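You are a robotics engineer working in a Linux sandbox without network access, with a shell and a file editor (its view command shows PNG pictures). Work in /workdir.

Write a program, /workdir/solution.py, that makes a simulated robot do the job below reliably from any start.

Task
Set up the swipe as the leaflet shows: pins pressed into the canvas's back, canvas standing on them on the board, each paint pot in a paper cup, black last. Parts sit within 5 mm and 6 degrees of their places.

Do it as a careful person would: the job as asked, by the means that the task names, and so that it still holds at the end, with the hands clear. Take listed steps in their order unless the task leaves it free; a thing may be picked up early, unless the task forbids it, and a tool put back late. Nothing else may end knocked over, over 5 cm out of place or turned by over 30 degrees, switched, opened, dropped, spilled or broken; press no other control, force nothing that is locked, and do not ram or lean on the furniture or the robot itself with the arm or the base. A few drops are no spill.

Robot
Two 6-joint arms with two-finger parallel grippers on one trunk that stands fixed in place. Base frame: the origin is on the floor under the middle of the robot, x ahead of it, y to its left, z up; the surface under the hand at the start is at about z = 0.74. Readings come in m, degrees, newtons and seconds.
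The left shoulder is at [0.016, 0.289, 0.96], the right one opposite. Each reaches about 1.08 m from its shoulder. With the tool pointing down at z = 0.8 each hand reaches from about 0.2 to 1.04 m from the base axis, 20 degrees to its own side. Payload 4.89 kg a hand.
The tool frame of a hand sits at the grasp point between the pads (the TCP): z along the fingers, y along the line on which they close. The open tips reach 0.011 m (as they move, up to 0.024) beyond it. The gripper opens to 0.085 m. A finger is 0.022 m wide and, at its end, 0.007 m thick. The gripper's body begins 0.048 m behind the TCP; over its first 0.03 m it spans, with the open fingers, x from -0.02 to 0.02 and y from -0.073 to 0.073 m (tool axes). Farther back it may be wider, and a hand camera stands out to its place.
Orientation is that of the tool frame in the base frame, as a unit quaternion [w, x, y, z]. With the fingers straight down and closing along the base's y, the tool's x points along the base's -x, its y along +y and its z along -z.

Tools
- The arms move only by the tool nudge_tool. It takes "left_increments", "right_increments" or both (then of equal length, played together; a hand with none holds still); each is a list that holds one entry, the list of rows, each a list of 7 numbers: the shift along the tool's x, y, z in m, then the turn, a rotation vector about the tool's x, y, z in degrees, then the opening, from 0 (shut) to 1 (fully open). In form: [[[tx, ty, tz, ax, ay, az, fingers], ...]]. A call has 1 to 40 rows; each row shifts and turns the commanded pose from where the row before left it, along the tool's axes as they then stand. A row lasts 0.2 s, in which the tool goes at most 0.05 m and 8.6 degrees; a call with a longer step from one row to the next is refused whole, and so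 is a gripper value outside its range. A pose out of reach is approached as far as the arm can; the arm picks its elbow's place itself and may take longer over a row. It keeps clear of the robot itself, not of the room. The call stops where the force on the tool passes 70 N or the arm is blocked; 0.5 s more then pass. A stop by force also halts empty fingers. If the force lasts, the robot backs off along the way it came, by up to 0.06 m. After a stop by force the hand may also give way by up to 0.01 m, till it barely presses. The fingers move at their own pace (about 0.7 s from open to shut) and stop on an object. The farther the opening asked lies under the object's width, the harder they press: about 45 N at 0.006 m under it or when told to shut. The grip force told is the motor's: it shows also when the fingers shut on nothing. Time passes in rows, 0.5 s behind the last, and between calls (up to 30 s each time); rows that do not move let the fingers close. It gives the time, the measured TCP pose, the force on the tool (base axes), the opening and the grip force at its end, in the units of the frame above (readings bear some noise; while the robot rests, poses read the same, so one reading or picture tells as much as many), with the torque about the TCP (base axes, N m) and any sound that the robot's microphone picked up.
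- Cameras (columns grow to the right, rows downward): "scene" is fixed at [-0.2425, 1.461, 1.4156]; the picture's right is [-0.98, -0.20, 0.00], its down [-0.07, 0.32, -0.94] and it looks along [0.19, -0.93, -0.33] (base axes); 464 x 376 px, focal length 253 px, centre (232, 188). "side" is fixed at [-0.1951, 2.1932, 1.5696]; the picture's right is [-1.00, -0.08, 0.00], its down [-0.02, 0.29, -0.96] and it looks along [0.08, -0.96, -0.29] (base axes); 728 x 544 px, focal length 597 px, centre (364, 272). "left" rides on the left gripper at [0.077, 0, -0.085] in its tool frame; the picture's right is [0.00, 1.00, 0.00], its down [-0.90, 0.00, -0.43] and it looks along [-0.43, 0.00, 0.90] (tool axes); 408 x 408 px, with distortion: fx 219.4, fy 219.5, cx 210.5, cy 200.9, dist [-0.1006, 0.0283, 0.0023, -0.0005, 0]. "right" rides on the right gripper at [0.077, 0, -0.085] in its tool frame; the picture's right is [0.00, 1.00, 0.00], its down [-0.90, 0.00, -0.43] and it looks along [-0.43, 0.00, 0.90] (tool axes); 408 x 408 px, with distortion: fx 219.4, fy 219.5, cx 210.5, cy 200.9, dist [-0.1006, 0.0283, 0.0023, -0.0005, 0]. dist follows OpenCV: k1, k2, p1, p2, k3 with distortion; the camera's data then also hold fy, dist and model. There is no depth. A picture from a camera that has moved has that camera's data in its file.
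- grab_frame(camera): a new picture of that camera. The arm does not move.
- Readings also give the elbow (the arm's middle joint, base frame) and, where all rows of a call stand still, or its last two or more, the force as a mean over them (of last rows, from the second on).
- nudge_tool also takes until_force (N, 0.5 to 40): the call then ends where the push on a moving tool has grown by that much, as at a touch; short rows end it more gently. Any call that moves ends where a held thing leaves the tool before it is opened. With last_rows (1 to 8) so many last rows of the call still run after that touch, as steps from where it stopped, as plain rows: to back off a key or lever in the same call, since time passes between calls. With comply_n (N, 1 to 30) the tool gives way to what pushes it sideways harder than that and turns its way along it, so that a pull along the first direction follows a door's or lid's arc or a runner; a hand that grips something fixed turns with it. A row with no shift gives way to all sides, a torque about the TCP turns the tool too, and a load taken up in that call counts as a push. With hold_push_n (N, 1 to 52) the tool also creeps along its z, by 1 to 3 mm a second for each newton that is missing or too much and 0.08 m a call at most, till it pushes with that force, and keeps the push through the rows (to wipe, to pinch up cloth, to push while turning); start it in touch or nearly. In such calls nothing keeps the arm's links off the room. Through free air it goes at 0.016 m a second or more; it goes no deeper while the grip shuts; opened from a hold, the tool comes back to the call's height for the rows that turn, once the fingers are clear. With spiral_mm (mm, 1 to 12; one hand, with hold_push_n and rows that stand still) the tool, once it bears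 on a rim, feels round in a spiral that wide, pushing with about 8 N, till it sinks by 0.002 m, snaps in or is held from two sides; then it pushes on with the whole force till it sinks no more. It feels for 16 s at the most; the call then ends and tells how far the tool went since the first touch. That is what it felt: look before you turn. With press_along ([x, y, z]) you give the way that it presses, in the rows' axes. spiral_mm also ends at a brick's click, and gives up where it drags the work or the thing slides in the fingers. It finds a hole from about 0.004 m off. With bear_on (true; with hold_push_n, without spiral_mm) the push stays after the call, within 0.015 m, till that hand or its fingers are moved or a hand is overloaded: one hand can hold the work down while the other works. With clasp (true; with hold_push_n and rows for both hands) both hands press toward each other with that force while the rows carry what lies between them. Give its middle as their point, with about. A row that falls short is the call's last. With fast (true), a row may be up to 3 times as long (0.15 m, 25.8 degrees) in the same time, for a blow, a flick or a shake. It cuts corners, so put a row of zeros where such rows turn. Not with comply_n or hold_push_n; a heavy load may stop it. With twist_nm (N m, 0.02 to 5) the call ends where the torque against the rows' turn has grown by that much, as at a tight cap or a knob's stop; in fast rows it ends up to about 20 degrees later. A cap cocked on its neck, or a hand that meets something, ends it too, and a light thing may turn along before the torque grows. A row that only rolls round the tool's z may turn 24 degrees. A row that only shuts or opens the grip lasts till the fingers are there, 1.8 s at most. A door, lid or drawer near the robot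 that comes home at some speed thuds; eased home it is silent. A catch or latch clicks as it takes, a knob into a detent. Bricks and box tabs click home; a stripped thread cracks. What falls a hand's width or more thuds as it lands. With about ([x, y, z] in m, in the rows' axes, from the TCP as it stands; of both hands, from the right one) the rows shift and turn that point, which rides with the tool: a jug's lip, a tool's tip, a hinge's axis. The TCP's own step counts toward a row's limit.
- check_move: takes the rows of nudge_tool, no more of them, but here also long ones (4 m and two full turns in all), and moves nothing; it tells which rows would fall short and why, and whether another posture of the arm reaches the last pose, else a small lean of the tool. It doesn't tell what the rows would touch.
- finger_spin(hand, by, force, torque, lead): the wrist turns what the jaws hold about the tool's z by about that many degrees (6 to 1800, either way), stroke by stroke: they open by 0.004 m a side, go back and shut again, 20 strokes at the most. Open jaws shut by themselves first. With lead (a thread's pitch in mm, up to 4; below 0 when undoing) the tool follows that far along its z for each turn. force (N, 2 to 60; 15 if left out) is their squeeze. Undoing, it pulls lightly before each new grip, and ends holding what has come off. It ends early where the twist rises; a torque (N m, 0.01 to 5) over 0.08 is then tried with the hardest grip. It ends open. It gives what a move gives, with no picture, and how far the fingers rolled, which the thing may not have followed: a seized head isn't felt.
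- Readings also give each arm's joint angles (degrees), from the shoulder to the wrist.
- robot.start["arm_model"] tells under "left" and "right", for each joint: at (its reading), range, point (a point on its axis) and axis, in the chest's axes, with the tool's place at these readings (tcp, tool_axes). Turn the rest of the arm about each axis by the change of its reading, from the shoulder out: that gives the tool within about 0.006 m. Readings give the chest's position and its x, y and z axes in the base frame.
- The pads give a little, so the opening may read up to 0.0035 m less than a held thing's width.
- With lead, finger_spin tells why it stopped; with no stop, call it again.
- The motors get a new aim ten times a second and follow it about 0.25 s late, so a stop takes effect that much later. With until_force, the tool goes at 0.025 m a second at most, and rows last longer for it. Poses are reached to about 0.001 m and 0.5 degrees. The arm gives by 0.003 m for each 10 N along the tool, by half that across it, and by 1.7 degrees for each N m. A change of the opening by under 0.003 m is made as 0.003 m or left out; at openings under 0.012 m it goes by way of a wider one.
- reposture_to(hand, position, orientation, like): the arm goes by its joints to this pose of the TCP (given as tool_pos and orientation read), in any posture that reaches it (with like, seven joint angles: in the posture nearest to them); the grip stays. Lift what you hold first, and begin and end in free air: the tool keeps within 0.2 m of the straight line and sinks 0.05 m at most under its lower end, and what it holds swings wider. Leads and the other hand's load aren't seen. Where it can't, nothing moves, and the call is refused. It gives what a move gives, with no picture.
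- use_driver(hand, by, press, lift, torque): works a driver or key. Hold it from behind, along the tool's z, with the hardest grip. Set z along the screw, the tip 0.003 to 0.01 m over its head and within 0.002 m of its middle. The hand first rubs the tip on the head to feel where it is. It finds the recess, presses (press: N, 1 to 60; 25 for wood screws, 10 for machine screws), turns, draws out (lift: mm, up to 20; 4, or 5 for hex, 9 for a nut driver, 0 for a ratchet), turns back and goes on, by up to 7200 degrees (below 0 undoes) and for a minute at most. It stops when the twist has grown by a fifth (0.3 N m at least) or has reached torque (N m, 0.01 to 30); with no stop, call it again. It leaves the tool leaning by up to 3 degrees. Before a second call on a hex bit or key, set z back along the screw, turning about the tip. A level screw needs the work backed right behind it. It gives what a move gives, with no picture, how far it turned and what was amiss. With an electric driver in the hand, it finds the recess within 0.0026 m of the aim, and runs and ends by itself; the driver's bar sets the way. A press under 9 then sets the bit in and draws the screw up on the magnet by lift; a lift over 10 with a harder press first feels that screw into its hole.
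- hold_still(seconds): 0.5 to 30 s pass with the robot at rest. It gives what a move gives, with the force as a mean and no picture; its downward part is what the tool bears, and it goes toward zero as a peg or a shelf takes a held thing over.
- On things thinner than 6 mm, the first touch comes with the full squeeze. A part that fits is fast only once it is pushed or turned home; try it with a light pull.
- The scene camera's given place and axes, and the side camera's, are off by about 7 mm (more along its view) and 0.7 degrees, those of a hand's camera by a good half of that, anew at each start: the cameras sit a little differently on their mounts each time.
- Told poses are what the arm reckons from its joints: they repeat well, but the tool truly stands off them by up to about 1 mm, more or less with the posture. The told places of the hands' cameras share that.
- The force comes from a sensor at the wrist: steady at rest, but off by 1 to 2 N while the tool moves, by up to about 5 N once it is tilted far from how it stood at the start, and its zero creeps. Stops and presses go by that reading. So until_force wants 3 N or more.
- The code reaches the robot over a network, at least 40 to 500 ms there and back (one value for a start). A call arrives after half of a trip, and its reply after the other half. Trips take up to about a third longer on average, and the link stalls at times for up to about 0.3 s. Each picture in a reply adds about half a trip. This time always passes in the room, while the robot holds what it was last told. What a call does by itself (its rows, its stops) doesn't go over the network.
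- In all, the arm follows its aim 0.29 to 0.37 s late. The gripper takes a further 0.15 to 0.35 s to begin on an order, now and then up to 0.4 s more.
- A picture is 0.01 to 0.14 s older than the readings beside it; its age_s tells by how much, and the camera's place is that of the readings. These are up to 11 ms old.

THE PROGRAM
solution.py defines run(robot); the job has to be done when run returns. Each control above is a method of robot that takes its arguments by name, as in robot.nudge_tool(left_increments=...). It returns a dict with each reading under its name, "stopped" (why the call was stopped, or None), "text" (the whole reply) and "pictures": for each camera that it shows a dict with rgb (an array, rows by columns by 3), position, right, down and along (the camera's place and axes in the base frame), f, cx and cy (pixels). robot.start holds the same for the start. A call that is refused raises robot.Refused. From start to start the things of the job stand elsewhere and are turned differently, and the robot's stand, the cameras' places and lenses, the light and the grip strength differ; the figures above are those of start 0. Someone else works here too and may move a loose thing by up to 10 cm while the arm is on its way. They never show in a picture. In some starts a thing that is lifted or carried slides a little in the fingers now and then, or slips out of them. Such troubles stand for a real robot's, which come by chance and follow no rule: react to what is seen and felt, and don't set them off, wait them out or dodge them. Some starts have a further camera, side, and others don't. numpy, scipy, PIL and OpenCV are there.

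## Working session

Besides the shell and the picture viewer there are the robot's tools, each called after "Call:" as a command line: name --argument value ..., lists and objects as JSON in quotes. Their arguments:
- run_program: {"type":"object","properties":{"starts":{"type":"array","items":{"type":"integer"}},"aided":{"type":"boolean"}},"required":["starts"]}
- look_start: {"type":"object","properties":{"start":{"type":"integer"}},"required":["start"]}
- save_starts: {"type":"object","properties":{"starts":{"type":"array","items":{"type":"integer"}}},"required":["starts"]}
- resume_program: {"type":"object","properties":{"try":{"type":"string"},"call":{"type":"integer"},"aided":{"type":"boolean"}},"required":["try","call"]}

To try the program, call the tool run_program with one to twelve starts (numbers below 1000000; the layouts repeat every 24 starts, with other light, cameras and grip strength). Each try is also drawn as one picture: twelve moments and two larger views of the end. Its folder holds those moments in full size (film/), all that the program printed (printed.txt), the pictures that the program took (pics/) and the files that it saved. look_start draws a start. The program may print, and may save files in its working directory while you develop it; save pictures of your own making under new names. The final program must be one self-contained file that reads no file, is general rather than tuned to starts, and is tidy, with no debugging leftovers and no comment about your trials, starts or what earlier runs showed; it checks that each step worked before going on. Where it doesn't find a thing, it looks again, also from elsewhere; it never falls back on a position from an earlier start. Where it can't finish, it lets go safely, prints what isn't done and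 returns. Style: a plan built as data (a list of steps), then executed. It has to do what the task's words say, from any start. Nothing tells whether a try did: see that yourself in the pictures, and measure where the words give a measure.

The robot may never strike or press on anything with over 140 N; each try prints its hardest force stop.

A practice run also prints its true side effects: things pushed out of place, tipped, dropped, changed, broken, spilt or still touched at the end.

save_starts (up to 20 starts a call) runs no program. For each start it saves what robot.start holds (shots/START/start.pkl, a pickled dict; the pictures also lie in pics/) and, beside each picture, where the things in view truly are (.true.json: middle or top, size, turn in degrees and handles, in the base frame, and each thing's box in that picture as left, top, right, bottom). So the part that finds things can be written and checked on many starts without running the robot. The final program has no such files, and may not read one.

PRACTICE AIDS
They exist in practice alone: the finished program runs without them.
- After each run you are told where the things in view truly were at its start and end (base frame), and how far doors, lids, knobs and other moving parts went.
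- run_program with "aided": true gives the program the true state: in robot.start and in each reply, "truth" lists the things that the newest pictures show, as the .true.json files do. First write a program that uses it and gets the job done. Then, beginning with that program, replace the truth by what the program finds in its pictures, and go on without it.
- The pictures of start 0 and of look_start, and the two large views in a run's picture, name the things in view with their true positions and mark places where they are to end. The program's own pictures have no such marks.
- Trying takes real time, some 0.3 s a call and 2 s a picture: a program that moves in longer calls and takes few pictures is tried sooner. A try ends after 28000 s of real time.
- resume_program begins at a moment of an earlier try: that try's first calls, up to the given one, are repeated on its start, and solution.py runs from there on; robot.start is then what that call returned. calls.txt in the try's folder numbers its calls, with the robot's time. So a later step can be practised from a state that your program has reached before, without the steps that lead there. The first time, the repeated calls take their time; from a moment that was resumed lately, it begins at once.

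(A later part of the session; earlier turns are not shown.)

```bash
cd /workdir && cat src/a_geometry.py src/b_arms.py
```

```text
"""Sets up a paint swipe: pins into the canvas, canvas onto the board, cups into the rack, pots into the cups."""
import copy
import itertools
from collections import Counter
from contextlib import contextmanager, suppress
from dataclasses import dataclass, replace
from functools import cached_property, partial

import cv2
import numpy as np
from scipy.ndimage import gaussian_filter, gaussian_filter1d
from scipy.optimize import least_squares
from scipy.spatial.distance import cdist
from scipy.spatial.transform import Rotation

# ---------------------------------------------------------------- the kit (metres; heights are in the base frame)

TABLE = 0.74

CANVAS_HALF, CANVAS_THICK, CANVAS_BAR = np.array([0.1525, 0.051]), 0.022, 0.03
CANVAS_BOX, CANVAS_BACK = np.append(CANVAS_HALF, CANVAS_THICK / 2), TABLE + CANVAS_THICK
CORNERS = np.array([[-1, -1], [-1, 1], [1, -1], [1, 1]])
HOLES = CORNERS * [0.1385, 0.037]

# The board's frame lies amid its four spots; x runs along it and y points to the rack.
WELLS = np.array([[0.068 * k, 0.114] for k in range(-2, 3)])
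SPOT_RADIUS, WELL_RADIUS = 0.012, 0.0237
SPOT_FLOOR, BOARD_TOP, WELL_EDGE, RACK_TOP, WELL_FLOOR = TABLE + np.array([0.0135, 0.016, 0.032, 0.034, 0.012])
LEAFLET_ORDER = ("green", "magenta", "teal", "violet", "black")

BLOCK_BOX, BLOCK_TOP = np.array([0.09, 0.024, 0.0105]), TABLE + 0.021

# Outlines as distances from the top and radii; a pin's needle goes on from its body to the full length.
OUTLINES = {
    "pin": np.array([[0, 9.2], [0.8, 9.8], [4, 9.8], [6.7, 6.3], [22.7, 7], [29.2, 12.6], [30.7, 12.6]]) / 1000,
    "cup": np.array([[0, 26.5], [1.3, 26.6], [2.6, 25.3], [55, 19.3]]) / 1000,
    "pot": np.array([[0, 29], [8, 29], [9, 27], [76, 16.5]]) / 1000,
}
# The height of the middle and the slope of the axis of a thing that lies on its side, and of a pin whose needle rests on an edge.
LYING, PROPPED = {"pin": (0.0115, 5.0), "cup": (0.0228, -7.7), "pot": (0.0232, -10.4)}, (0.0147, 20.5)
PIN_BODY, PIN_LENGTH = 0.031, 0.044
CANVAS_FACE = SPOT_FLOOR + PIN_BODY + CANVAS_THICK

CUP_HIGH, CUP_RIM, ASKEW_HEIGHT = 0.055, 0.0255, WELL_FLOOR + 0.036
POT_HIGH, LID_DISC = 0.076, 0.0203

# The heights of the things' tops in their places, and how far they must be lifted to pass over the others.
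SEATED = {"pin": CANVAS_BACK + PIN_BODY, "cup": WELL_FLOOR + CUP_HIGH, "pot": WELL_FLOOR + 0.005 + POT_HIGH}
RISES = {"pin": 0.05, "cup": 0.08, "pot": 0.08}

UP = np.array([0.0, 0.0, 1.0])
FINGERS_DOWN = np.diag([-1.0, 1.0, -1.0])


class Trouble(Exception):
    """Something didn't work out; the step is to be tried again."""


class Slip(Trouble):
    """A move ended because the fingers lost the feel of what they held."""


# ---------------------------------------------------------------- geometry

def unit(v):
    v = np.asarray(v, float)
    return v / np.linalg.norm(v, axis=-1, keepdims=True)


def rot(axis, deg):
    """Rotation matrices about the axis "x", "y" or "z"."""
    i = "xyz".index(axis)
    j, k = (i + 1) % 3, (i + 2) % 3
    angle = np.radians(deg)
    matrix = np.zeros(np.shape(angle) + (3, 3))
    matrix[..., i, i] = 1
    matrix[..., j, j] = matrix[..., k, k] = np.cos(angle)
    matrix[..., k, j], matrix[..., j, k] = np.sin(angle), -np.sin(angle)
    return matrix


def turn_of(matrix):
    """Rotation vector of a matrix, in degrees."""
    return np.degrees(Rotation.from_matrix(matrix).as_rotvec())


def turn_by(vector):
    return Rotation.from_rotvec(np.radians(vector)).as_matrix()


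def turn_onto(a, b):
    """The shortest rotation that takes one direction to another."""
    return turn_by(unit(np.cross(a, b) + [1e-12, 0, 0]) * angle_between(a, b))


def angle_between(a, b):
    return float(np.degrees(np.arctan2(np.linalg.norm(np.cross(a, b)), np.dot(a, b))))


def heading(deg, rise=0.0):
    return (rot("z", deg) @ rot("y", -rise))[..., 0]


def bearing(v):
    return float(np.degrees(np.arctan2(v[1], v[0])))


def wrap(deg, period=360):
    return (deg + period / 2) % period - period / 2


def at_height(xy, z):
    xy = np.asarray(xy, float)[..., :2]
    return np.concatenate([xy, np.full(xy.shape[:-1] + (1,), z)], -1)


def apart(a, b):
    """Distance in the table's plane."""
    return np.linalg.norm(np.asarray(a)[..., :2] - np.asarray(b)[..., :2], axis=-1)


def placed(frame, local):
    """Points of a flat frame (x, y, yaw) in the base frame."""
    return np.asarray(local, float) @ rot("z", frame[2])[:2, :2].T + frame[:2]


def fit_frame(local, seen):
    """The flat frame that takes the local points nearest to the seen ones."""
    local, seen = np.asarray(local, float), np.asarray(seen, float)[:, :2]
    a, b = local - local.mean(0), seen - seen.mean(0)
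    yaw = bearing([np.sum(a * b), np.sum(a[:, 0] * b[:, 1] - a[:, 1] * b[:, 0])])
    return np.array([*(seen.mean(0) - rot("z", yaw)[:2, :2] @ local.mean(0)), yaw])


def facing(yaw, lean=0.0):
    """Tool pointing down, leaned toward the bearing yaw; the camera rides on the side away from that bearing."""
    return rot("z", yaw) @ rot("y", -np.asarray(lean, float)) @ FINGERS_DOWN


def spokes(count):
    return heading(np.arange(count) * 360 / count)


def lattice(*axes):
    """All combinations of the given values, as rows."""
    return np.array(list(itertools.product(*axes)), float)


# ---------------------------------------------------------------- arms

SHOULDER = np.array([0.06, 0.42, 0.96])
MIRROR = {"left": np.array([1.0, 1.0, 1.0]), "right": np.array([1.0, -1.0, 1.0])}
UPPER_ARM, FOREARM, WRIST_SIDE, WRIST_OUT, TOOL_LENGTH = 0.425, 0.392, 0.134, 0.1, 0.242
JOINT_RANGE = np.array([[-100, 100], [-40, 105], [10, 155], [0, 268], [25, 155], [-171, 171]])
FULL_GAP = 0.085
OVERHEAD = TABLE + 0.115
CAMERA_AT = np.array([0.0768, 0.0, -0.085])


def joints_for(side, at, axes):
    """Joint angles for tool poses, with the elbow up; not a number where a pose is out of reach."""
    flip = MIRROR[side]
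    axes = axes * flip * flip[:, None]
    wrist = at * flip - TOOL_LENGTH * axes[..., 2] - SHOULDER
    radius = np.hypot(wrist[..., 0], wrist[..., 1])
    with np.errstate(invalid="ignore"):
        pan = np.arctan2(wrist[..., 1], wrist[..., 0]) + np.arcsin(WRIST_SIDE / radius)
        local = rot("z", -np.degrees(pan)) @ axes @ FINGERS_DOWN
        pitch = np.arctan2(local[..., 0, 2], local[..., 2, 2])
        out = np.sqrt(radius ** 2 - WRIST_SIDE ** 2) - WRIST_OUT * np.cos(pitch)
        up = wrist[..., 2] + WRIST_OUT * np.sin(pitch)
        elbow = np.arccos((out ** 2 + up ** 2 - UPPER_ARM ** 2 - FOREARM ** 2) / (2 * UPPER_ARM * FOREARM))
    lift = np.arctan2(out, up) - np.arctan2(FOREARM * np.sin(elbow), UPPER_ARM + FOREARM * np.cos(elbow))
    swing = np.arccos(np.clip(local[..., 1, 2], -1, 1))
    roll = np.arctan2(local[..., 1, 0], local[..., 1, 1])
    return np.degrees(np.stack([-pan, lift, elbow, lift + elbow - pitch, swing, roll], -1))


def axes_for(side, joints):
    """The tool's axes at these joint angles."""
    pan, lift, elbow, bend, swing, roll = np.moveaxis(joints, -1, 0)
    axes = rot("z", -pan) @ rot("y", lift + elbow - bend) @ rot("x", swing - 90) @ rot("z", roll) @ FINGERS_DOWN
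    return axes * MIRROR[side] * MIRROR[side][:, None]


def ease(side, at, axes):
    """Degrees that the joint nearest to its limit has left at tool poses; negative where the arm can't take them."""
    joints = joints_for(side, at, axes)
    room = np.minimum(joints - JOINT_RANGE[:, 0], JOINT_RANGE[:, 1] - joints).min(-1)
    folded = 275 - joints[..., 3] - np.maximum(np.abs(joints[..., 4] - 90) - 25, 0)
    return np.nan_to_num(np.minimum(room, folded), nan=-99.0)


def within_reach(point):
    return min(apart(point, SHOULDER * flip) for flip in MIRROR.values()) < 1.12


def tip_reach(gap):
    """How far the fingertips stand beyond the TCP."""
    return np.sqrt(0.0575 ** 2 - (gap / 2 - 0.0055) ** 2) - 0.0336


def hand_points(gap):
    """Points on the skin of the fingers, the gripper and the camera, in the tool's frame."""
    inner, tip = gap / 2, tip_reach(gap)
    finger = [lattice([-0.011, -0.0055, 0, 0.0055, 0.011], [inner, inner + 0.008], tip - np.array([0, 0.008, 0.016])),
              lattice([-0.0135, 0, 0.0135], [inner + 0.013], [tip - 0.022]),
              lattice([-0.0135, 0, 0.0135], [inner + 0.022], [tip - 0.034]),
              lattice([-0.02, 0, 0.02], [inner + 0.013, inner + 0.031], [tip - 0.047]),
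              lattice([-0.02, 0.02], [0.03, 0.05, 0.07], [-0.06, -0.085])]
    body = [at_height(0.045 * spokes(12), z) for z in (-0.068, -0.11, -0.15)]
    wrist = [at_height(0.06 * spokes(12), z) for z in (-0.19, -0.24, -0.29)]
    camera = CAMERA_AT + lattice(*[[-0.02, 0, 0.02]] * 3)
    return np.vstack([*finger, np.vstack(finger) * [1, -1, 1], *body, *wrist, camera])


class Hand:
    """One arm, with the pose that it was last told, what it carries and what is known of its camera's mount."""

    def __init__(self, robot, side):
        self.robot, self.side, self.reply = robot, side, robot.start
        self.at, self.axes = self.measured()
        self.opening = min(self.gap, FULL_GAP)
        self.load = np.zeros((0, 3))
        self.mount = np.zeros(6)

    def measured(self):
        w, x, y, z = self.reply[self.side + "_orientation"]
        return np.array(self.reply[self.side + "_tool_pos"], float), Rotation.from_quat([x, y, z, w]).as_matrix()

    @property
    def gap(self):
        return float(self.reply[self.side + "_finger_gap"])

    @property
    def squeeze(self):
        return float(self.reply[self.side + "_gripper_force"])

    @property
    def force(self):
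        return np.array(self.reply[self.side + "_contact_force"], float)

    def play(self, poses, pace=0.04, still=2, **options):
        """Goes straight from pose to pose (None pauses); tells why the move was stopped, if it was."""
        rest = [0.0] * 6 + [float(np.clip(self.opening / FULL_GAP, 0, 1))]
        rows, at, axes = [], self.at, self.axes
        for pose in poses:
            if pose is None:
                rows.append((rest, at, axes))
                continue
            shift, turn = pose[0] - at, turn_of(axes.T @ pose[1])
            count = int(max(np.linalg.norm(shift) / pace, np.linalg.norm(turn) / 8)) + 1
            for _ in range(count):
                row = [*map(float, axes.T @ shift / count), *map(float, turn / count), rest[6]]
                at, axes = at + shift / count, axes @ turn_by(turn / count)
                rows.append((row, at, axes))
        rows += [(rest, at, axes)] * still
        for first in range(0, len(rows), 40):
            part = rows[first:first + 40]
            self.reply = self.robot.nudge_tool(**{self.side + "_increments": [[row for row, _, _ in part]]}, **options)
            self.at, self.axes = part[-1][1:]
            trace(self)
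            if self.reply["stopped"] or np.linalg.norm(self.measured()[0] - self.at) > 0.02:
                self.at, self.axes = self.measured()
                return self.reply["stopped"] or "fell short"
        return None

    def go(self, at, axes=None, pace=0.04):
        self.follow([(np.asarray(at, float), self.axes if axes is None else axes)], pace)

    def follow(self, poses, pace=0.04):
        stopped = self.play(poses, pace)
        if stopped:
            raise (Slip if "left the tool" in stopped else Trouble)(f"the {self.side} arm didn't get through: {stopped}")

    def shift(self, by, pace=0.04):
        self.go(self.at + by, pace=pace)

    def arrive(self, at, axes, within=0.0006):
        """Goes to a near pose, making up for how far the arm stands off what it is told."""
        for _ in range(3):
            now, turned = self.measured()
            if np.linalg.norm(at - now) < within and np.linalg.norm(turn_of(axes @ turned.T)) < 0.6:
                break
            self.go(self.at + at - now, axes @ turned.T @ self.axes, 0.01)

    def feel(self, by, force, pace=0.005):
        """Goes on till the push has grown by a force; tells whether it met something."""
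        return self.play([(self.at + by, self.axes)], pace, until_force=force) is not None

    def sink_to(self, z):
        """Goes down by feel, after a touch once more to a little above the height; tells whether it got there."""
        return any(not self.feel(UP * (aim - self.measured()[0][2]), 5) or self.measured()[0][2] < aim + 0.002 for aim in (z, z + 0.0012))

    def fingers(self, gap):
        """Opens or shuts the fingers, going on where a soft thing has made them halt."""
        self.opening = gap
        if self.play([], still=1) and abs(self.gap - gap) > 0.002:
            self.play([], still=1)

    def press(self, force, still=3, **options):
        """Presses straight down; tells whether something snapped home."""
        self.play([], still=still, hold_push_n=force, press_along=[*map(float, -UP @ self.axes)], **options)
        self.at, self.axes = self.measured()
        return "snap" in self.reply["text"]

    def pull(self, force, rise):
        """Pulls upward with about a force till the hand has risen that far; tells whether it has."""
        goal, unloaded = self.measured()[0][2] + rise, self.force[2]
        for _ in range(30):
            stopped = self.play([(self.at + UP * 0.00035 * (force + 3 + self.force[2] - unloaded), self.axes)], 0.001, still=25)
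            if stopped or self.measured()[0][2] > goal:
                return not stopped
        return False

    def travel(self, at, axes, floor, upright=False):
        """Goes up till hand and load are above the floor's height, across, and down to a pose."""
        start, goal = joints_for(self.side, self.at, self.axes), joints_for(self.side, at, axes)
        if np.isnan(goal).any():
            raise Trouble(f"the {self.side} arm can't reach {np.round(at, 3)}")
        if np.isnan(start).any():
            start = np.delete(self.reply[self.side + "_joint angles"], 2)
        count = int(max(np.abs(goal - start).max() / 6, np.linalg.norm(at - self.at) / 0.035)) + 1
        shares = np.linspace(0, 1, count + 1)
        turns = axes_for(self.side, start + shares[:, None] * (goal - start))
        places = self.at + shares[:, None] * (at - self.at)
        if upright:
            spins = turns @ self.axes.T
            yaws = np.degrees(np.arctan2(spins[:, 1, 0] - spins[:, 0, 1], spins[:, 0, 0] + spins[:, 1, 1]))
            level = rot("z", yaws) @ self.axes
            if (ease(self.side, places, level) > 0).all():
                turns = level
        lowest = (turns[:, 2] @ np.vstack([hand_points(self.opening), self.load]).T).min(1)
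        places[:, 2] = np.maximum(places[:, 2], floor - lowest)
        for _ in range(15):
            short = np.nan_to_num(joints_for(self.side, places, turns)[:, 2]) < JOINT_RANGE[2, 0]
            places[short, :2] += 0.004 * unit((SHOULDER * MIRROR[self.side] - places[short])[:, :2])
        poses = list(zip(places, turns))
        rise = [None] * 2 * int(places[0, 2] > self.at[2] + 0.005)
        sink = [None] * 2 * int(places[-1, 2] > at[2] + 0.005)
        self.follow(poses[:1] + rise + poses[1:] + sink + [(at, axes)])

    def look(self):
        picture = self.robot.grab_frame(camera=self.side)["pictures"][self.side]
        return View(picture, self.mount, self.gap, *self.measured())

    def peer(self, target, distance, yaw=0.0, lean=0.0):
        """Takes a picture of a point from about the given side, leaning the hand outward and standing off as far as its reach needs."""
        outward = rot("z", bearing(target - SHOULDER * MIRROR[self.side]))
        distances, leans = lattice(distance + np.array([0, 0.1, 0.2]), np.arange(0, 60, 4)).T
        axes = outward @ rot("y", -leans) @ outward.T @ facing(yaw, lean)
        places = target - axes @ CAMERA_AT - distances[:, None] * (axes @ heading(180, 80))
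        fits = np.flatnonzero(ease(self.side, places, axes) > 10)
        if not len(fits):
            raise Trouble(f"the {self.side} camera can't be brought to {np.round(target, 2)}")
        self.travel(places[fits[0]], axes[fits[0]], OVERHEAD)
        return self.look()
```

```bash
cd /workdir && cat src/c_vision.py
```

```text
# ---------------------------------------------------------------- pictures

class View:
    """A hand camera's picture, placed by the tool's pose and the present estimate of the mount's error."""

    def __init__(self, picture, mount, gap, tool_at, tool_axes):
        self.mount, self.gap, self.tool_at, self.tool_axes = mount, gap, tool_at, tool_axes
        self.told_axes = Rotation.from_matrix(np.array([picture[k] for k in ("right", "down", "along")]).T).as_matrix()
        self.focal = np.array([picture["f"], picture.get("fy", picture["f"])], float)
        self.centre = np.array([picture["cx"], picture["cy"]], float) - 0.5
        self.lens = np.asarray(picture.get("dist", np.zeros(5)), float)
        self.rgb = np.asarray(picture["rgb"], np.float32)
        self.tone = np.log(self.rgb + 8)
        self.light = np.log(self.rgb.mean(2) + 8)
        self.pale = self.tone.min(2)
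        self.warm = self.tone[..., 0] - self.tone[..., 2]
        self.red = np.ascontiguousarray(self.rgb[..., 0]) / 100

    def pose(self, mount=None):
        mount = self.mount if mount is None else mount
        return self.tool_at + self.tool_axes @ CAMERA_AT + self.told_axes @ mount[:3], self.told_axes @ turn_by(mount[3:])

    @property
    def eye(self):
        return self.pose()[0]

    def pixels(self, points, mount=None):
        origin, axes = self.pose(mount)
        local = (np.asarray(points, float) - origin) @ axes
        depth = np.maximum(local[..., 2], 1e-4)
        x, y = np.clip(local[..., 0] / depth, -3, 3), np.clip(local[..., 1] / depth, -3, 3)
        k1, k2, p1, p2, k3 = self.lens
        r2 = x * x + y * y
        gain = 1 + r2 * (k1 + r2 * (k2 + r2 * k3))
        bent = np.stack([x * gain + 2 * p1 * x * y + p2 * (r2 + 2 * x * x),
                         y * gain + 2 * p2 * x * y + p1 * (r2 + 2 * y * y)], -1)
        return bent * self.focal + self.centre

    def on_plane(self, pixel, z):
        bent = (np.asarray(pixel, float).reshape(1, 1, 2) - self.centre) / self.focal
        flat = cv2.undistortPointsIter(bent, np.eye(3), self.lens, None, None, (3, 30, 1e-8)).ravel()
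        origin, axes = self.pose()
        ray = axes @ at_height(flat, 1.0)
        return origin + ray * (z - origin[2]) / min(ray[2], -1e-3)

    def shows(self, points):
        """Whether points lie in the picture and clear of the hand's own fingers."""
        pixels = self.pixels(points)
        x, y = np.moveaxis((pixels - self.centre) / self.focal, -1, 0)
        inside = ((pixels > 1) & (pixels < np.array(self.light.shape[::-1]) - 2)).all(-1)
        tips = self.tool_at + np.array([[0.011, -self.gap / 2, tip_reach(self.gap)],
                                        [0.011, self.gap / 2, tip_reach(self.gap)]]) @ self.tool_axes.T
        (left, top), (right, _) = (self.pixels(tips) - self.centre) / self.focal
        between = (x > left + 0.07 * (right - left) + 0.02) & (x < right - 0.07 * (right - left) - 0.02) & (y < 0.65)
        beside = np.maximum(np.maximum(left - x, x - right) - 0.12, 0)
        return inside & ((y < top - 0.025 + np.minimum(0.5 * beside, 0.15)) | between)

    def sample(self, image, points):
        pixels = self.pixels(points).astype(np.float32)
        grid = pixels.reshape(-1, pixels.shape[-2], 2)
        values = cv2.remap(getattr(self, image), grid[..., 0], grid[..., 1], cv2.INTER_LINEAR, borderMode=cv2.BORDER_REPLICATE)
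        return values.reshape(pixels.shape[:-1] + getattr(self, image).shape[2:])

    @cached_property
    def runs(self):
        """The direction of the edge at each pixel, as a complex number of twice its angle; near zero where there is only grain."""
        tone = cv2.GaussianBlur(self.tone, (0, 0), 1.0)
        slope = np.gradient(tone, axis=1) + 1j * np.gradient(tone, axis=0)
        return gaussian_filter((slope ** 2).sum(-1) / ((np.abs(slope) ** 2).sum(-1) + 0.02 ** 2), 1.0)

    def read(self, layer, points, shifts=np.zeros((1, 2))):
        """A layer's values at some points: a row for each shift in pixels."""
        columns, rows = np.moveaxis(np.round(self.pixels(points).reshape(-1, 2) + shifts[:, None]).astype(int), -1, 0)
        return layer[np.clip(rows, 0, layer.shape[0] - 1), np.clip(columns, 0, layer.shape[1] - 1)]

    def grain(self, point):
        """The size of a pixel at a point."""
        return float(np.linalg.norm(point - self.eye) / self.focal[0])


class Plane:
    """A view redrawn as a map of a level plane."""

    def __init__(self, view, image, z, around, reach, step):
        axis = np.arange(-reach, reach, step)
        self.step = step
        self.grid = at_height(np.stack(np.meshgrid(around[0] + axis, around[1] + axis, indexing="ij"), -1), z)
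        self.values = cv2.GaussianBlur(view.sample(image, self.grid), (0, 0), 0.6)
        self.shown = view.shows(self.grid).astype(np.float32)

    def shifted(self, layer, offset):
        shift = np.array([[1, 0, -offset[1] / self.step], [0, 1, -offset[0] / self.step]])
        return cv2.warpAffine(layer, shift, layer.shape[::-1])

    def match(self, probes, full, share):
        """How well each point fits a pattern of probes: an offset that is high in the image, then offsets that are lower."""
        total, squares, count = np.zeros((3,) + self.values.shape, np.float32)
        for high, *lower in probes:
            seen = self.shifted(self.shown, high) * self.shifted(self.shown, lower[-1]) > 0.99
            contrast = self.shifted(self.values, high) - sum(self.shifted(self.values, low) for low in lower) / len(lower)
            vote = seen * np.tanh(contrast / full)
            total += vote
            squares += vote * vote
            count += seen
        mean = total / np.maximum(count, 1)
        spread = np.sqrt(np.maximum(squares / np.maximum(count, 1) - mean * mean, 0))
        return (mean - 0.5 * spread) * (count >= share * len(probes)) * (0.7 + 0.3 * count / len(probes))


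# Round features: the image they show in, a radius that is light, radii that are darker, the contrast that counts fully.
MARKS = {
    "hole": ("light", (0.0085, 0.0), 0.25),
    "spot": ("light", (0.008, 0.018), 0.4),
    "well": ("light", (0.028, 0.018), 0.3),
    "rim": ("light", (0.0255, 0.021, 0.03), 0.08),
    "lid": ("pale", (0.025, 0.015), 0.4),
}


def find_marks(view, kind, z, around, reach, least, most=12):
    """Round features of a kind in the plane z, as rows of x, y, z and score, the best first."""
    image, radii, full = MARKS[kind]
    plane = Plane(view, image, z, around, reach + 0.035, 0.001 if reach < 0.15 else 0.0015)
    score = cv2.GaussianBlur(plane.match(spokes(20)[:, None] * np.array(radii)[:, None], full, 0.7), (0, 0), 1.0)
    window = np.ones((2 * int(min(radii[0], 0.02) / plane.step) + 1,) * 2, np.uint8)
    peaks = (score >= cv2.dilate(score, window)) & (score > least) & (apart(plane.grid, around) < reach)
    found = np.column_stack([plane.grid[peaks], score[peaks]])
    return found[np.argsort(-found[:, 3])][:most]


def find_slab(view, image, half, z, around, reach, taken):
    """The level rectangle that stands out best in an image, outside the prisms that are taken, as its frame and its score."""
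    plane = Plane(view, image, z, around, reach + half[0], 0.003)
    sides = np.vstack([lattice(np.linspace(-0.85, 0.85, 6), [-1, 1]), lattice([-1, 1], [-0.5, 0, 0.5])])
    outward = np.trunc(sides)
    probes = np.stack([sides * half - 0.007 * outward, sides * half + 0.018 * outward], 1)
    yaws = np.arange(-90.0, 90, 5)
    scores = np.array([cv2.GaussianBlur(plane.match(placed([0, 0, yaw], probes), 0.25, 0.75), (0, 0), 2) for yaw in yaws])
    scores[:, (apart(plane.grid, around) > reach) | (clearance(at_height(plane.grid, TABLE), taken) < 0.01)] = -1
    turn, row, column = np.unravel_index(scores.argmax(), scores.shape)
    return np.array([*plane.grid[row, column, :2], yaws[turn]]), float(scores.max())


def fit_ring(view, image, centre, radius, shape, slack=0.004):
    """Fits a level circle to an edge (shape +1: lighter outside, -1: darker outside) or a light ridge (shape 0).

    Gives its centre, its radius and the share of it that was seen, or None."""
    centre, ways = np.array(centre[:3], float), spokes(48)
    step, blur = 0.0002, max(0.0005, 0.6 * view.grain(centre))
    for span in (slack, max(0.002, 2 * blur)):
        radii = radius + np.arange(-span - 3 * blur, span + 3 * blur, step)
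        points = centre + ways[:, None] * radii[:, None]
        profile = gaussian_filter1d(view.sample(image, points).astype(float), blur / step, axis=1, mode="nearest")
        slope = np.gradient(profile, axis=1)
        strength = shape * slope if shape else -np.gradient(slope, axis=1)
        strength[:, np.abs(radii - radius) > span] = -1
        best, top = radii[strength.argmax(1)], strength.max(1)
        usable = view.shows(centre + ways * radius) & (top > 0.15 * np.percentile(top, 75))
        if usable.sum() < 20:
            return None
        design, found = at_height(ways, 1.0)[usable], best[usable]
        triples = np.random.default_rng(0).integers(0, len(found), (60, 3))
        guesses = np.einsum("nij,nj->ni", np.linalg.pinv(design[triples]), found[triples])
        tolerance = max(0.0005, 0.6 * blur)
        errors = np.minimum(np.abs(guesses @ design.T - found), 1.5 * tolerance)
        fit = guesses[(errors ** 2).sum(1).argmin()]
        for _ in range(3):
            good = np.abs(design @ fit - found) < 1.5 * tolerance
            if good.sum() < 16:
                return None
            fit = np.linalg.lstsq(design[good], found[good], rcond=None)[0]
        centre[:2] += fit[:2]
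        radius = fit[2]
    return centre, radius, good.sum() / len(ways)


def fit_hole(view, centre):
    """The middle of one of the canvas's holes near a point, or None."""
    centre = np.array(centre[:3], float)
    axis = np.arange(-0.0105, 0.0106, 0.0003)
    offsets = at_height(np.stack(np.meshgrid(axis, axis), -1), 0.0)
    radius = np.linalg.norm(offsets, axis=-1)
    border, design = (radius > 0.0075) & (radius < 0.0105), at_height(offsets, 1.0)
    for _ in range(5):
        patch = view.sample("light", centre + offsets)
        dark = design @ np.linalg.lstsq(design[border], patch[border], rcond=None)[0] - patch
        depth = dark[radius < 0.005].max()
        weight = np.maximum(dark - 0.3 * depth, 0) * (radius < 0.0065)
        if depth < 0.12:
            return None
        centre += np.tensordot(weight, offsets, 2) / weight.sum()
    return centre if view.shows(centre + 0.007 * spokes(8)).all() and dark[border].std() < 0.25 * depth else None


def fit_spot(view, centre):
    ring = fit_ring(view, "light", centre, SPOT_RADIUS, -1)
    return ring[0] if ring and ring[2] > 0.6 and abs(ring[1] - SPOT_RADIUS) < 0.002 else None


def fit_well(view, centre):
    ring = fit_ring(view, "light", centre, WELL_RADIUS, 1, 0.005)
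    return ring[0] if ring and ring[2] > 0.5 and abs(ring[1] - WELL_RADIUS) < 0.003 else None


def match_frames(local, candidates, tolerance):
    """Frames that lay a pattern on found points (a list of them for each of its points), as (matches, frame), best first."""
    results = []
    for i, j in itertools.combinations(range(len(local)), 2):
        length = apart(local[i], local[j])
        for a, b in itertools.product(candidates[i], candidates[j]):
            if abs(apart(a, b) - length) < tolerance + 0.02 * length:
                pairs = {}
                for k, (point, found) in enumerate(zip(placed(fit_frame(local[[i, j]], [a, b]), local), candidates)):
                    if len(found) and apart(found, point).min() < 2 * tolerance + 0.01 * length:
                        pairs[k] = found[apart(found, point).argmin()]
                if len(pairs) > 1:
                    frame = fit_frame(local[list(pairs)], list(pairs.values()))
                    error = apart(placed(frame, local[list(pairs)]), list(pairs.values())).sum()
                    results.append((len(pairs) - error / (4 * tolerance), pairs, frame))
    return [(pairs, frame) for _, pairs, frame in sorted(results, key=lambda result: -result[0])]


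def round_edges(outline, at, axes, eye):
    """Points and outward normals on the silhouette of a turned body, whose outline runs from at along its z; axes may squash it."""
    eye = np.linalg.solve(axes, eye - at)
    s, r = outline.T
    ring, ways = spokes(24), np.diff(outline, axis=0, prepend=[[s[0], 0]], append=[[s[-1], 0]])
    axial, radial = unit(ways[:, ::-1] * [-1, 1]).T
    points, tangents = [], []
    for k in range(len(outline)):
        rim = ring * r[k] + UP * s[k]
        before, after = (np.sum((ring * radial[i] + UP * axial[i]) * (eye - rim), 1) for i in (k, k + 1))
        points += list(rim[before * after < 0])
        tangents += list(np.cross(UP, ring)[before * after < 0])
        cosine = (r[k] + axial[k + 1] / max(radial[k + 1], 1e-6) * (s[k] - eye[2])) / np.hypot(*eye[:2])
        if k + 1 < len(outline) and abs(cosine) < 1:
            count = int(np.linalg.norm(ways[k + 1]) / (0.25 * r[k]))
            for way in heading(bearing(eye) + np.degrees(np.arccos(cosine)) * np.array([-1, 1])):
                run = way * ways[k + 1, 1] + UP * ways[k + 1, 0]
                points += [way * r[k] + UP * s[k] + run * (i + 0.5) / count for i in range(count)]
                tangents += [run] * count
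    points = np.array(points)
    normals = unit(np.cross(tangents, points - eye))
    normals *= np.sign(np.sum(normals * (points - UP * np.clip(points[:, 2:], s[0] + 0.002, s[-1] - 0.002)), 1))[:, None]
    rays = points[:, None] + unit(points - eye)[:, None] * np.linspace(-s[-1], s[-1], 61)[:, None]
    hidden = np.hypot(rays[..., 0], rays[..., 1]) < np.interp(rays[..., 2], s, r, left=0, right=0) - 0.0008
    free = ~(hidden & (rays[..., 2] > s[0] + 0.0005) & (rays[..., 2] < s[-1] - 0.0005)).any(1)
    return points[free] @ axes.T + at, unit(normals[free] @ np.linalg.inv(axes))


def box_edges(half, at, axes, eye):
    """Points and outward normals on the silhouette of a box."""
    eye = (eye - at) @ axes
    points, normals = [], []
    for along, signs in itertools.product(range(3), CORNERS):
        across = [(along + 1) % 3, (along + 2) % 3]
        if np.prod(eye[across] * signs - half[across]) < 0:
            edge = np.zeros((int(half[along] / 0.006) + 1, 3))
            edge[:, across], edge[:, along] = half[across] * signs, np.linspace(-1, 1, len(edge)) * (half[along] - 0.007)
            normal = unit(np.cross(np.eye(3)[along], edge[0] - eye))
            points += list(edge)
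            normals += [normal * np.sign(normal @ edge[0])] * len(edge)
    return np.array(points) @ axes.T + at, np.array(normals) @ axes.T


def fit_outline(view, edges, at, axes, spread, slack, image="tone", shape=0):
    """Moves a body till its edges lie on edges of the picture (shape +1: higher outside, -1: lower outside, 0: any).

    The columns of spread are the likely errors of the given pose, as shifts and turns in radians.
    Gives the pose and the share of the edges in view that were found."""
    state, start, grain = np.zeros(spread.shape[1]), (at, axes), view.grain(at)
    share = 0.0
    for span in np.maximum(slack * np.array([1, 1, 0.6, 0.35, 0.2, 0.1, 0]), 1.8 * grain):
        points, normals = edges(at, axes, view.eye)
        shown = view.shows(points)
        if shown.sum() < 12:
            return at, axes, 0.0
        points, normals = points[shown], normals[shown]
        offsets = np.arange(-int(4 * span / grain) - 6, int(4 * span / grain) + 7) * grain / 4
        profile = view.sample(image, points[:, None] + normals[:, None] * offsets[:, None]).astype(float)
        slope = 4 * gaussian_filter1d(profile, 2.0, axis=1, order=1, mode="nearest")
        strength = np.maximum(shape * slope, 0) if shape else np.linalg.norm(slope, axis=-1)
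        peaks = (strength >= np.roll(strength, 1, 1)) & (strength > np.roll(strength, -1, 1)) & (np.abs(offsets) <= span)
        best = (peaks * np.minimum(strength, 0.1 + 0.3 * strength) * np.exp(-(offsets / span) ** 2)).argmax(1)
        before, top, after = (strength[np.arange(len(best)), (best + i) % len(offsets)] for i in (-1, 0, 1))
        found = offsets[best] + grain / 8 * np.clip((after - before) / (2 * top - before - after + 1e-9), -1, 1)
        sure = peaks[np.arange(len(best)), best] * np.clip(top / 0.02 - 0.5, 0, 1)
        design = np.hstack([normals, np.cross(points - at, normals)]) @ spread / grain
        step = np.zeros_like(state)
        for scale in np.geomspace(span / grain, max(0.5, 0.15 * span / grain), 5):
            weight = sure / (1 + ((found / grain - design @ step) / scale) ** 2) ** 2
            step = np.linalg.solve(design.T * weight @ design + np.eye(len(state)), design.T * weight @ found / grain - state)
        share = float(np.mean(sure * (np.abs(found / grain - design @ step) < 0.9)))
        state += step
        motion = spread @ state
        at, axes = start[0] + motion[:3], turn_by(np.degrees(motion[3:])) @ start[1]
    return at, axes, share


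def edge_votes(view, runs, points, normals, shifts=np.zeros((1, 2))):
    """How well a picture's edges run along an outline's points, from -1 to 1, and the outline's directions in the picture."""
    along = np.angle((view.pixels(points + 0.001 * np.cross(normals, unit(points - view.eye))) - view.pixels(points)) @ [1, 1j])
    return -(view.read(runs, points, shifts) * np.exp(-2j * along)).real, along


def leeway(shifts, turns, axes=np.eye(3)):
    """Likely errors of a pose, in metres along and degrees about the given axes."""
    return np.kron(np.eye(2), axes) * np.concatenate([shifts, np.radians(turns)])
```

```bash
cd /workdir && cat src/d_things.py
```

```text
# ---------------------------------------------------------------- finding things in a picture

BOARD_MARKS = np.vstack([HOLES, WELLS])
BOARD_HEIGHTS = np.array([SPOT_FLOOR] * len(HOLES) + [WELL_EDGE] * len(WELLS))


def board_points(frame):
    return np.column_stack([placed(frame, BOARD_MARKS), BOARD_HEIGHTS])


def see_board(view, around, reach, filled=()):
    """The board's frame and its spots and wells in view, by their numbers, or None; filled gives the wells that hold cups."""
    spots = find_marks(view, "spot", SPOT_FLOOR, around, reach, 0.4, 8)
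    wells = find_marks(view, "well", WELL_EDGE, around, reach, 0.4, 8)
    tops = np.array([[*thing.at, 0] for thing in filled]).reshape(-1, 4)
    for pairs, _ in match_frames(BOARD_MARKS, [spots] * len(HOLES) + [np.vstack([wells, tops])] * len(WELLS), 0.004)[:4]:
        fits = {k: (fit_spot if k < len(HOLES) else fit_well)(view, point) if point[3] else point[:3] for k, point in pairs.items()}
        fits = {k: point for k, point in fits.items() if point is not None}
        if len(fits) >= 5:
            frame = fit_frame(BOARD_MARKS[list(fits)], list(fits.values()))
            if min(fits) < len(HOLES) or abs(wrap(frame[2] + 90)) < 90:
                return frame, fits
    return None


def tune_mount(sightings, frame):
    """The camera mount's error and the board's frame that explain several sightings of the board, and what is left, in pixels."""
    seen = [(view, list(marks), view.pixels(np.array(list(marks.values())))) for view, marks in sightings]
    likely = np.array([0.005] * 3 + [0.5] * 3)

    def errors(state):
        points = board_points(state[6:])
        misses = [(view.pixels(points[numbers], state[:6]) - pixels).ravel() for view, numbers, pixels in seen]
        return np.concatenate([*misses, 0.2 * state[:6] / likely])

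    fit = least_squares(errors, np.concatenate([np.zeros(6), frame]), x_scale=[*likely, 0.005, 0.005, 0.5], loss="soft_l1", f_scale=0.3)
    return fit.x[:6], fit.x[6:], float(np.percentile(np.abs(fit.fun), 85))


HUES = {"green": 170, "teal": 191, "violet": 245, "magenta": 307}
FALLEN_SCORE = {"cup": 0.58, "pot": 0.45}
# How a held thing may have moved: its likely turns about the tool's axes, and a cup's or pot's slides along them.
SWAYS = {"pin": (1, 5, 1), "cup": (0.3, 0.3, 0.3), "pot": (1, 1, 1)}
SLIDES = np.array([[0, 0, 0], [0, 0, 4], [0, 0, 8], [3, 0, 3], [-3, 0, 3]]) / 1000


@dataclass(eq=False)
class Thing:
    """A pin, cup or pot: the middle of its top, and its axis from there to its needle or foot."""
    kind: str
    at: np.ndarray
    axis: np.ndarray
    colour: str = ""
    score: float = 1.0
    evidence: float = 1.0

    @property
    def upright(self):
        return self.axis[2] < -0.9

    @property
    def lying(self):
        return abs(self.axis[2]) <= 0.9

    @property
    def middle(self):
        return self.at + self.axis * OUTLINES[self.kind][-1, 0] / 2

    def rings(self):
        s, r = OUTLINES[self.kind].T[..., None, None]
        return self.at + (spokes(16) * r + UP * s) @ turn_onto(UP, self.axis).T

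    def refit(self, view, spread, slack, squash=np.eye(3)):
        """This thing moved onto a picture's edges; its score is the share of its outline with an edge, its evidence how well they run along it."""
        image, shape = ("red", 1) if self.kind == "pin" else ("tone", 0)
        edges = partial(round_edges, OUTLINES[self.kind])
        at, axes, share = fit_outline(view, edges, self.at, squash @ turn_onto(UP, self.axis), spread, slack, image, shape)
        points, normals = edges(at, axes, view.eye)
        shown = view.shows(points)
        evidence = edge_votes(view, view.runs, points, normals)[0][0] @ shown / max(shown.sum(), 8)
        return Thing(self.kind, at, unit(axes[:, 2]), self.colour, share, float(evidence))


def centred(kind, middle, axis, colour=""):
    return Thing(kind, middle - axis * OUTLINES[kind][-1, 0] / 2, axis, colour)


def stances(kind):
    """How a thing can rest on a level top: the height of its middle and its axis."""
    (height, slope), length = LYING[kind], OUTLINES[kind][-1, 0]
    return [(length / 2, UP), (length / 2, -UP)] + [(height, axis) for axis in heading(np.arange(0, 360, 15), slope)]


def see_held(view, thing):
    """A thing as the camera of the hand that holds it shows it; it may have slid in the fingers."""
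    axes, soft = view.tool_axes, thing.kind == "cup"
    squash = np.eye(3) - 0.04 * soft * np.outer(axes[:, 1], axes[:, 1]) + 0.02 * soft * np.outer(axes[:, 0], axes[:, 0])
    spread = leeway([0.0007, 0.0005, 0.001], SWAYS[thing.kind], axes)
    fits = [replace(thing, at=thing.at + axes @ slide).refit(view, spread, 0.004, squash) for slide in (SLIDES[:1] if thing.kind == "pin" else SLIDES)]
    return max(fits, key=lambda fit: fit.score + fit.evidence - 40 * np.linalg.norm(fit.at - thing.at))


def pin_blue(view):
    red, green, blue = np.moveaxis(view.tone, -1, 0)
    return ((blue - red > 0.65) & (blue - green > 0.35) & (green - red > 0.1)).astype(np.uint8)


def overlap(view, mask, thing):
    """How well a thing's silhouette and a mask agree around it, from 0 to 1."""
    rings = view.pixels(thing.rings())
    low, high = rings.min((0, 1)), rings.max((0, 1))
    zoom, corner = 48 / (high - low).max(), (low + high) / 2 - 0.75 * (high - low).max()
    drawn = np.zeros((72, 72), np.uint8)
    for pair in zip(rings, rings[1:]):
        hull = cv2.convexHull(np.round((np.vstack(pair) - corner) * zoom * 16).astype(np.int32))
        cv2.fillConvexPoly(drawn, hull, 1, shift=4)
    seen = cv2.warpAffine(mask.astype(np.float32), np.column_stack([np.eye(2), -corner]) * zoom, drawn.shape)
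    return float(np.minimum(seen, drawn).sum() / np.maximum(seen, drawn).sum())


def see_pins(view, ground):
    """Each pin in a picture, read in two ways: as a loose one and as one seated in the canvas; ground gives the height under a point."""
    count, labels, stats, centres = cv2.connectedComponentsWithStats(cv2.morphologyEx(pin_blue(view), cv2.MORPH_CLOSE, np.ones((3, 3))))
    readings = []
    for k in range(1, count):
        rough = view.on_plane(centres[k], TABLE + 0.012)
        if view.grain(rough) > 0.004 or not 2e-4 < stats[k, cv2.CC_STAT_AREA] * view.grain(rough) ** 2 < 2.5e-3:
            continue
        mask, floors = labels == k, {ground(view.on_plane(centres[k], CANVAS_BACK + 0.012) + 0.005 * way) for way in spokes(4)}
        seated = centred("pin", view.on_plane(centres[k], CANVAS_BACK + PIN_BODY / 2), -UP)
        guesses = [centred("pin", view.on_plane(centres[k], z + height), axis)
                   for z in floors | {TABLE} for height, axis in stances("pin") if axis[2] > 0 or z == BLOCK_TOP]
        propped = [centred("pin", view.on_plane(centres[k], TABLE + PROPPED[0]), axis) for axis in heading(np.arange(0, 360, 15), PROPPED[1])]
        propped = [pin for pin in propped if ground(pin.at + pin.axis * PIN_LENGTH) > TABLE == ground(pin.at)]
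        guesses, propped = (sorted(pins, key=lambda pin: -overlap(view, mask, pin)) for pins in (guesses, propped))
        opposite = next((pin for pin in guesses if pin.axis @ guesses[0].axis < -0.7), guesses[0])
        fits = [pin.refit(view, leeway([0.004, 0.004, 0], [0, 0, 15]), 0.004) for pin in (seated, *guesses[:2], opposite, *propped[:2])]
        for pin in fits:
            pin.score = (0.4 * pin.score + 0.6 * overlap(view, mask, pin)) * (view.shows(pin.rings()).mean() > 0.8)
        readings.append((max(fits[1:], key=lambda pin: pin.score), fits[0]))
    return readings


def fit_box(view, half, at, axes, spread, slack):
    return fit_outline(view, lambda *pose: box_edges(half, *pose), at, axes, spread, slack)


def fit_slab(view, half, frame, top, slack):
    """A level box's frame, moved onto the edges that a picture shows, and the share of them that was found."""
    spread = leeway([slack / 2, slack / 2, 0], [0, 0, 300 * slack])
    at, axes, share = fit_box(view, half, at_height(frame, top - half[2]), rot("z", frame[2]), spread, slack)
    return np.array([*at[:2], bearing(axes[:, 0])]), share


def see_hole(view, around, reach):
    """The middle of the canvas's hole near a point, or None."""
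    marks = find_marks(view, "hole", CANVAS_BACK, around, reach, 0.25, 1)
    return fit_hole(view, marks[0]) if len(marks) else None


def see_canvas(view, pins, around, reach):
    """The frame of the canvas that lies on its face, from its holes and the pins that may be seated in it, or None."""
    holes = [fit_hole(view, mark) for mark in find_marks(view, "hole", CANVAS_BACK, around, reach, 0.35, 30)]
    corners = np.array([hole for hole in holes if hole is not None] + [pin.at for pin in pins]).reshape(-1, 3)
    for pairs, frame in match_frames(HOLES, [corners] * len(HOLES), 0.002)[:30]:
        outlined, share = fit_slab(view, CANVAS_BOX, frame, CANVAS_BACK, 0.003)
        if apart(outlined, frame) < 0.003 and share + 0.15 * len(pairs) > 1.0:
            return frame if len(pairs) > 2 else outlined
    return None


def see_slab(view, image, half, top, around, reach, taken=np.zeros((0, 7))):
    """The frame of a level box that stands out in an image, or None."""
    frame, score = find_slab(view, image, half[:2], top, around, reach, taken)
    frame, share = fit_slab(view, half, frame, top, 0.01)
    note("   slab", image, frame, round(score, 2), round(share, 2))
    return frame if score > 0.3 and share > 0.55 else None


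def paint_colour(view, paint, white):
    """The name of the colour at some points beside those of a lid's white ring, or None if it is no paint's."""
    paint, white = view.sample("rgb", paint).reshape(-1, 3), np.median(view.sample("rgb", white), 0)
    shade = np.median(paint[np.argsort(paint.min(1))[:len(paint) // 2]], 0) / np.maximum(white, 1)
    hue, strength, value = cv2.cvtColor(shade.astype(np.float32).reshape(1, 1, 3), cv2.COLOR_RGB2HSV).ravel()
    if value < 0.3:
        return "black" if white[0] + 8 < 1.45 * (white[2] + 8) else None
    name = min(HUES, key=lambda name: abs(wrap(hue - HUES[name])))
    return name if strength > 0.45 and abs(wrap(hue - HUES[name])) < 20 else None


def see_pots(view, z, around, reach):
    """The upright pots whose lids lie in the plane z."""
    pots = []
    for mark in find_marks(view, "lid", z, around, reach, 0.6, 16):
        ring = fit_ring(view, "pale", mark, LID_DISC - 0.001, 1)
        if ring and ring[2] > 0.6 and 0.7 < ring[1] / LID_DISC < 1.08:
            disc, edge, near, far = np.median(view.sample("pale", ring[0] + spokes(24) * np.array([0.007, 0.015, 0.023, 0.0265])[:, None, None]), 1)
            colour = paint_colour(view, ring[0] + spokes(16) * np.array([0.005, 0.01, 0.015])[:, None, None], ring[0] + spokes(24) * 0.025)
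            if colour and far - disc > 0.6 * (near - disc) > 0.1 and edge - disc < 0.15 * (near - disc):
                body = Thing("pot", ring[0], -UP).refit(view, leeway([0.001, 0.001, 0], [0, 0, 0]), 0.002)
                pots.append(Thing("pot", ring[0], -UP, colour, mark[3] * ring[2] * min(0.2 + 1.2 * body.evidence, 1)))
    return [pot for pot in pots if pot.score > 0.48]


def see_cups(view, z, around, reach):
    """The upright, empty cups whose rims lie in the plane z."""
    cups = []
    for mark in find_marks(view, "rim", z, around, reach, 0.15, 20):
        ring = fit_ring(view, "light", mark, CUP_RIM, 0, 0.003)
        if ring and ring[2] > 0.6 and abs(ring[1] - CUP_RIM) < 0.0015:
            inside, rim = (np.median(view.sample("tone", ring[0] + spokes(16) * radius), 0) for radius in (0.012, ring[1]))
            body = Thing("cup", ring[0], -UP).refit(view, leeway([0.001, 0.001, 0], [0, 0, 0]), 0.002)
            if np.ptp(inside - rim) < 0.4 and np.mean(rim - inside) < 1.9:
                cups.append(Thing("cup", ring[0], -UP, score=ring[2] * body.score))
    return [cup for cup in cups if cup.score > 0.39]


def wall_points(view, thing, stations):
    """Points on the side of a thing's wall that faces the camera: a row round it for each station."""
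    front = unit(np.cross(thing.axis, np.cross(view.eye - thing.middle, thing.axis)))
    ways = heading(np.linspace(-60, 60, 7))[:, :2] @ [front, np.cross(thing.axis, front)]
    return thing.at + (thing.axis * stations[:, None])[:, None] + ways * np.interp(stations, *OUTLINES[thing.kind].T)[:, None, None]


class Cues:
    """What tells a fallen cup or pot in a picture: the run of its edges, and where it shows white or paint beside the table's colour."""

    def __init__(self, view, standing):
        tone = cv2.GaussianBlur(view.tone, (0, 0), 1.0)
        shade = np.exp(tone - np.median(tone[view.light > np.percentile(view.light, 45)], 0))
        hue, strength, value = np.moveaxis(cv2.cvtColor(shade, cv2.COLOR_RGB2HSV), -1, 0)
        white, paint = (value > 0.45) & (strength < 0.22), (value < 0.3) | (strength > 0.3) & (abs(hue - 240) < 90)
        covered = np.zeros(white.shape, np.uint8)
        for thing in standing:
            cv2.fillConvexPoly(covered, cv2.convexHull(np.round(view.pixels(thing.rings())).reshape(-1, 2).astype(np.int32)), 1)
        covered = cv2.dilate(covered, np.ones((3, 3))) > 0
        self.view, self.runs = view, np.where(covered, 0, view.runs)
        self.white, self.paint = (np.where(covered, 0.6, mask) for mask in (white, paint))

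    def match(self, thing, shifts=np.zeros((1, 2))):
        """How well a thing fits the picture, for some shifts in pixels."""
        view, length = self.view, OUTLINES[thing.kind][-1, 0]
        votes, along = edge_votes(view, self.runs, *round_edges(OUTLINES[thing.kind], thing.at, turn_onto(UP, thing.axis), view.eye), shifts)
        sides = np.round((np.degrees(along) - bearing(view.pixels(thing.middle) - view.pixels(thing.at))) / 90) % 4
        worst = np.min([votes[:, sides == side].mean(1) for side in np.unique(sides)], 0)
        edges = np.maximum(0.7 * votes.mean(1) + 0.3 * worst, 0)
        top, wall = np.split(wall_points(view, thing, np.array([0.07, 0.25, 0.45, 0.65, 0.9]) * length), [1])
        body = self.paint if thing.kind == "pot" else self.white
        return edges * view.read(body, wall, shifts).mean(1) * np.minimum(0.3 + view.read(self.white, top, shifts).mean(1), 1)

    def settle(self, guess):
        """A guess fitted to the picture and scored; a pot must show a paint, and a cup a wall that is smooth and round."""
        view, fit = self.view, guess.refit(self.view, leeway([0.003, 0.003, 0.002], [5, 5, 8]), 0.005)
        wall = wall_points(view, fit, np.linspace(0.25, 0.85, 8) * OUTLINES[fit.kind][-1, 0])
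        fit.score = (0.4 * fit.score + 0.8 * self.match(fit)[0]) * (view.shows(fit.rings()).mean() > 0.9)
        if fit.kind == "pot":
            fit.colour = paint_colour(view, wall, wall_points(view, fit, np.array([0.004]))[0])
            fit.score *= fit.colour is not None
        else:
            tones = view.sample("light", wall)
            across = np.median(tones, 0)
            rough, bow = np.median(np.abs(tones - across).mean(0)), across[2:5].mean() - across[[0, -1]].mean()
            fit.score *= np.clip(1.4 - 6 * rough, 0, 1) * np.clip(0.6 + 3 * bow, 0, 1)
        return fit


def see_fallen(cues, kind, ground, around, reach, wells):
    """The cups or pots that lie on their side, on the table or on a flat thing, and the cups that stick askew in some wells."""
    view, guesses, steps = cues.view, [], np.arange(-reach, reach + 0.01, 0.05)
    for well, way in itertools.product(wells if kind == "cup" else [], range(0, 360, 15)):
        guess = centred(kind, at_height(well, ASKEW_HEIGHT) - 0.007 * heading(way), heading(way, -45))
        guesses.append(replace(guess, score=cues.match(guess)[0]))
    for tile in at_height(lattice(steps, steps) + around[:2], TABLE + 0.025):
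        shifts = lattice(*[np.arange(-1, 1, 2 * view.grain(tile) / 0.028) * 0.028 / view.grain(tile)] * 2)
        if apart(tile, around) < reach + 0.02 and view.shows(tile) and (kind == "cup" or view.read(cues.paint, tile, shifts).mean() > 0.1):
            for z, (height, axis) in itertools.product({ground(tile + 0.025 * way) for way in spokes(4)}, stances(kind)[2:]):
                middle = at_height(tile, z + height)
                scores = cues.match(centred(kind, middle, axis), shifts)
                middle = view.on_plane(view.pixels(middle) + shifts[scores.argmax()], middle[2])
                if scores.max() > 0.15 and ground(middle) == z:
                    guesses.append(replace(centred(kind, middle, axis), score=scores.max()))
    fits, things = [], []
    for guess in sorted(guesses, key=lambda guess: -guess.score):
        if guess.score > 0.15 and len(fits) < 40 and sum(apart(guess.middle, fit.middle) < 0.025 for fit in fits) < 8:
            fits += [cues.settle(guess), cues.settle(centred(kind, guess.middle, guess.axis * [-1, -1, 1]))]
    for thing in sorted(fits, key=lambda fit: -fit.score):
        if thing.score > FALLEN_SCORE[kind] and all(apart(thing.middle, other.middle) > 0.035 for other in things):
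            things.append(thing)
    return things
```

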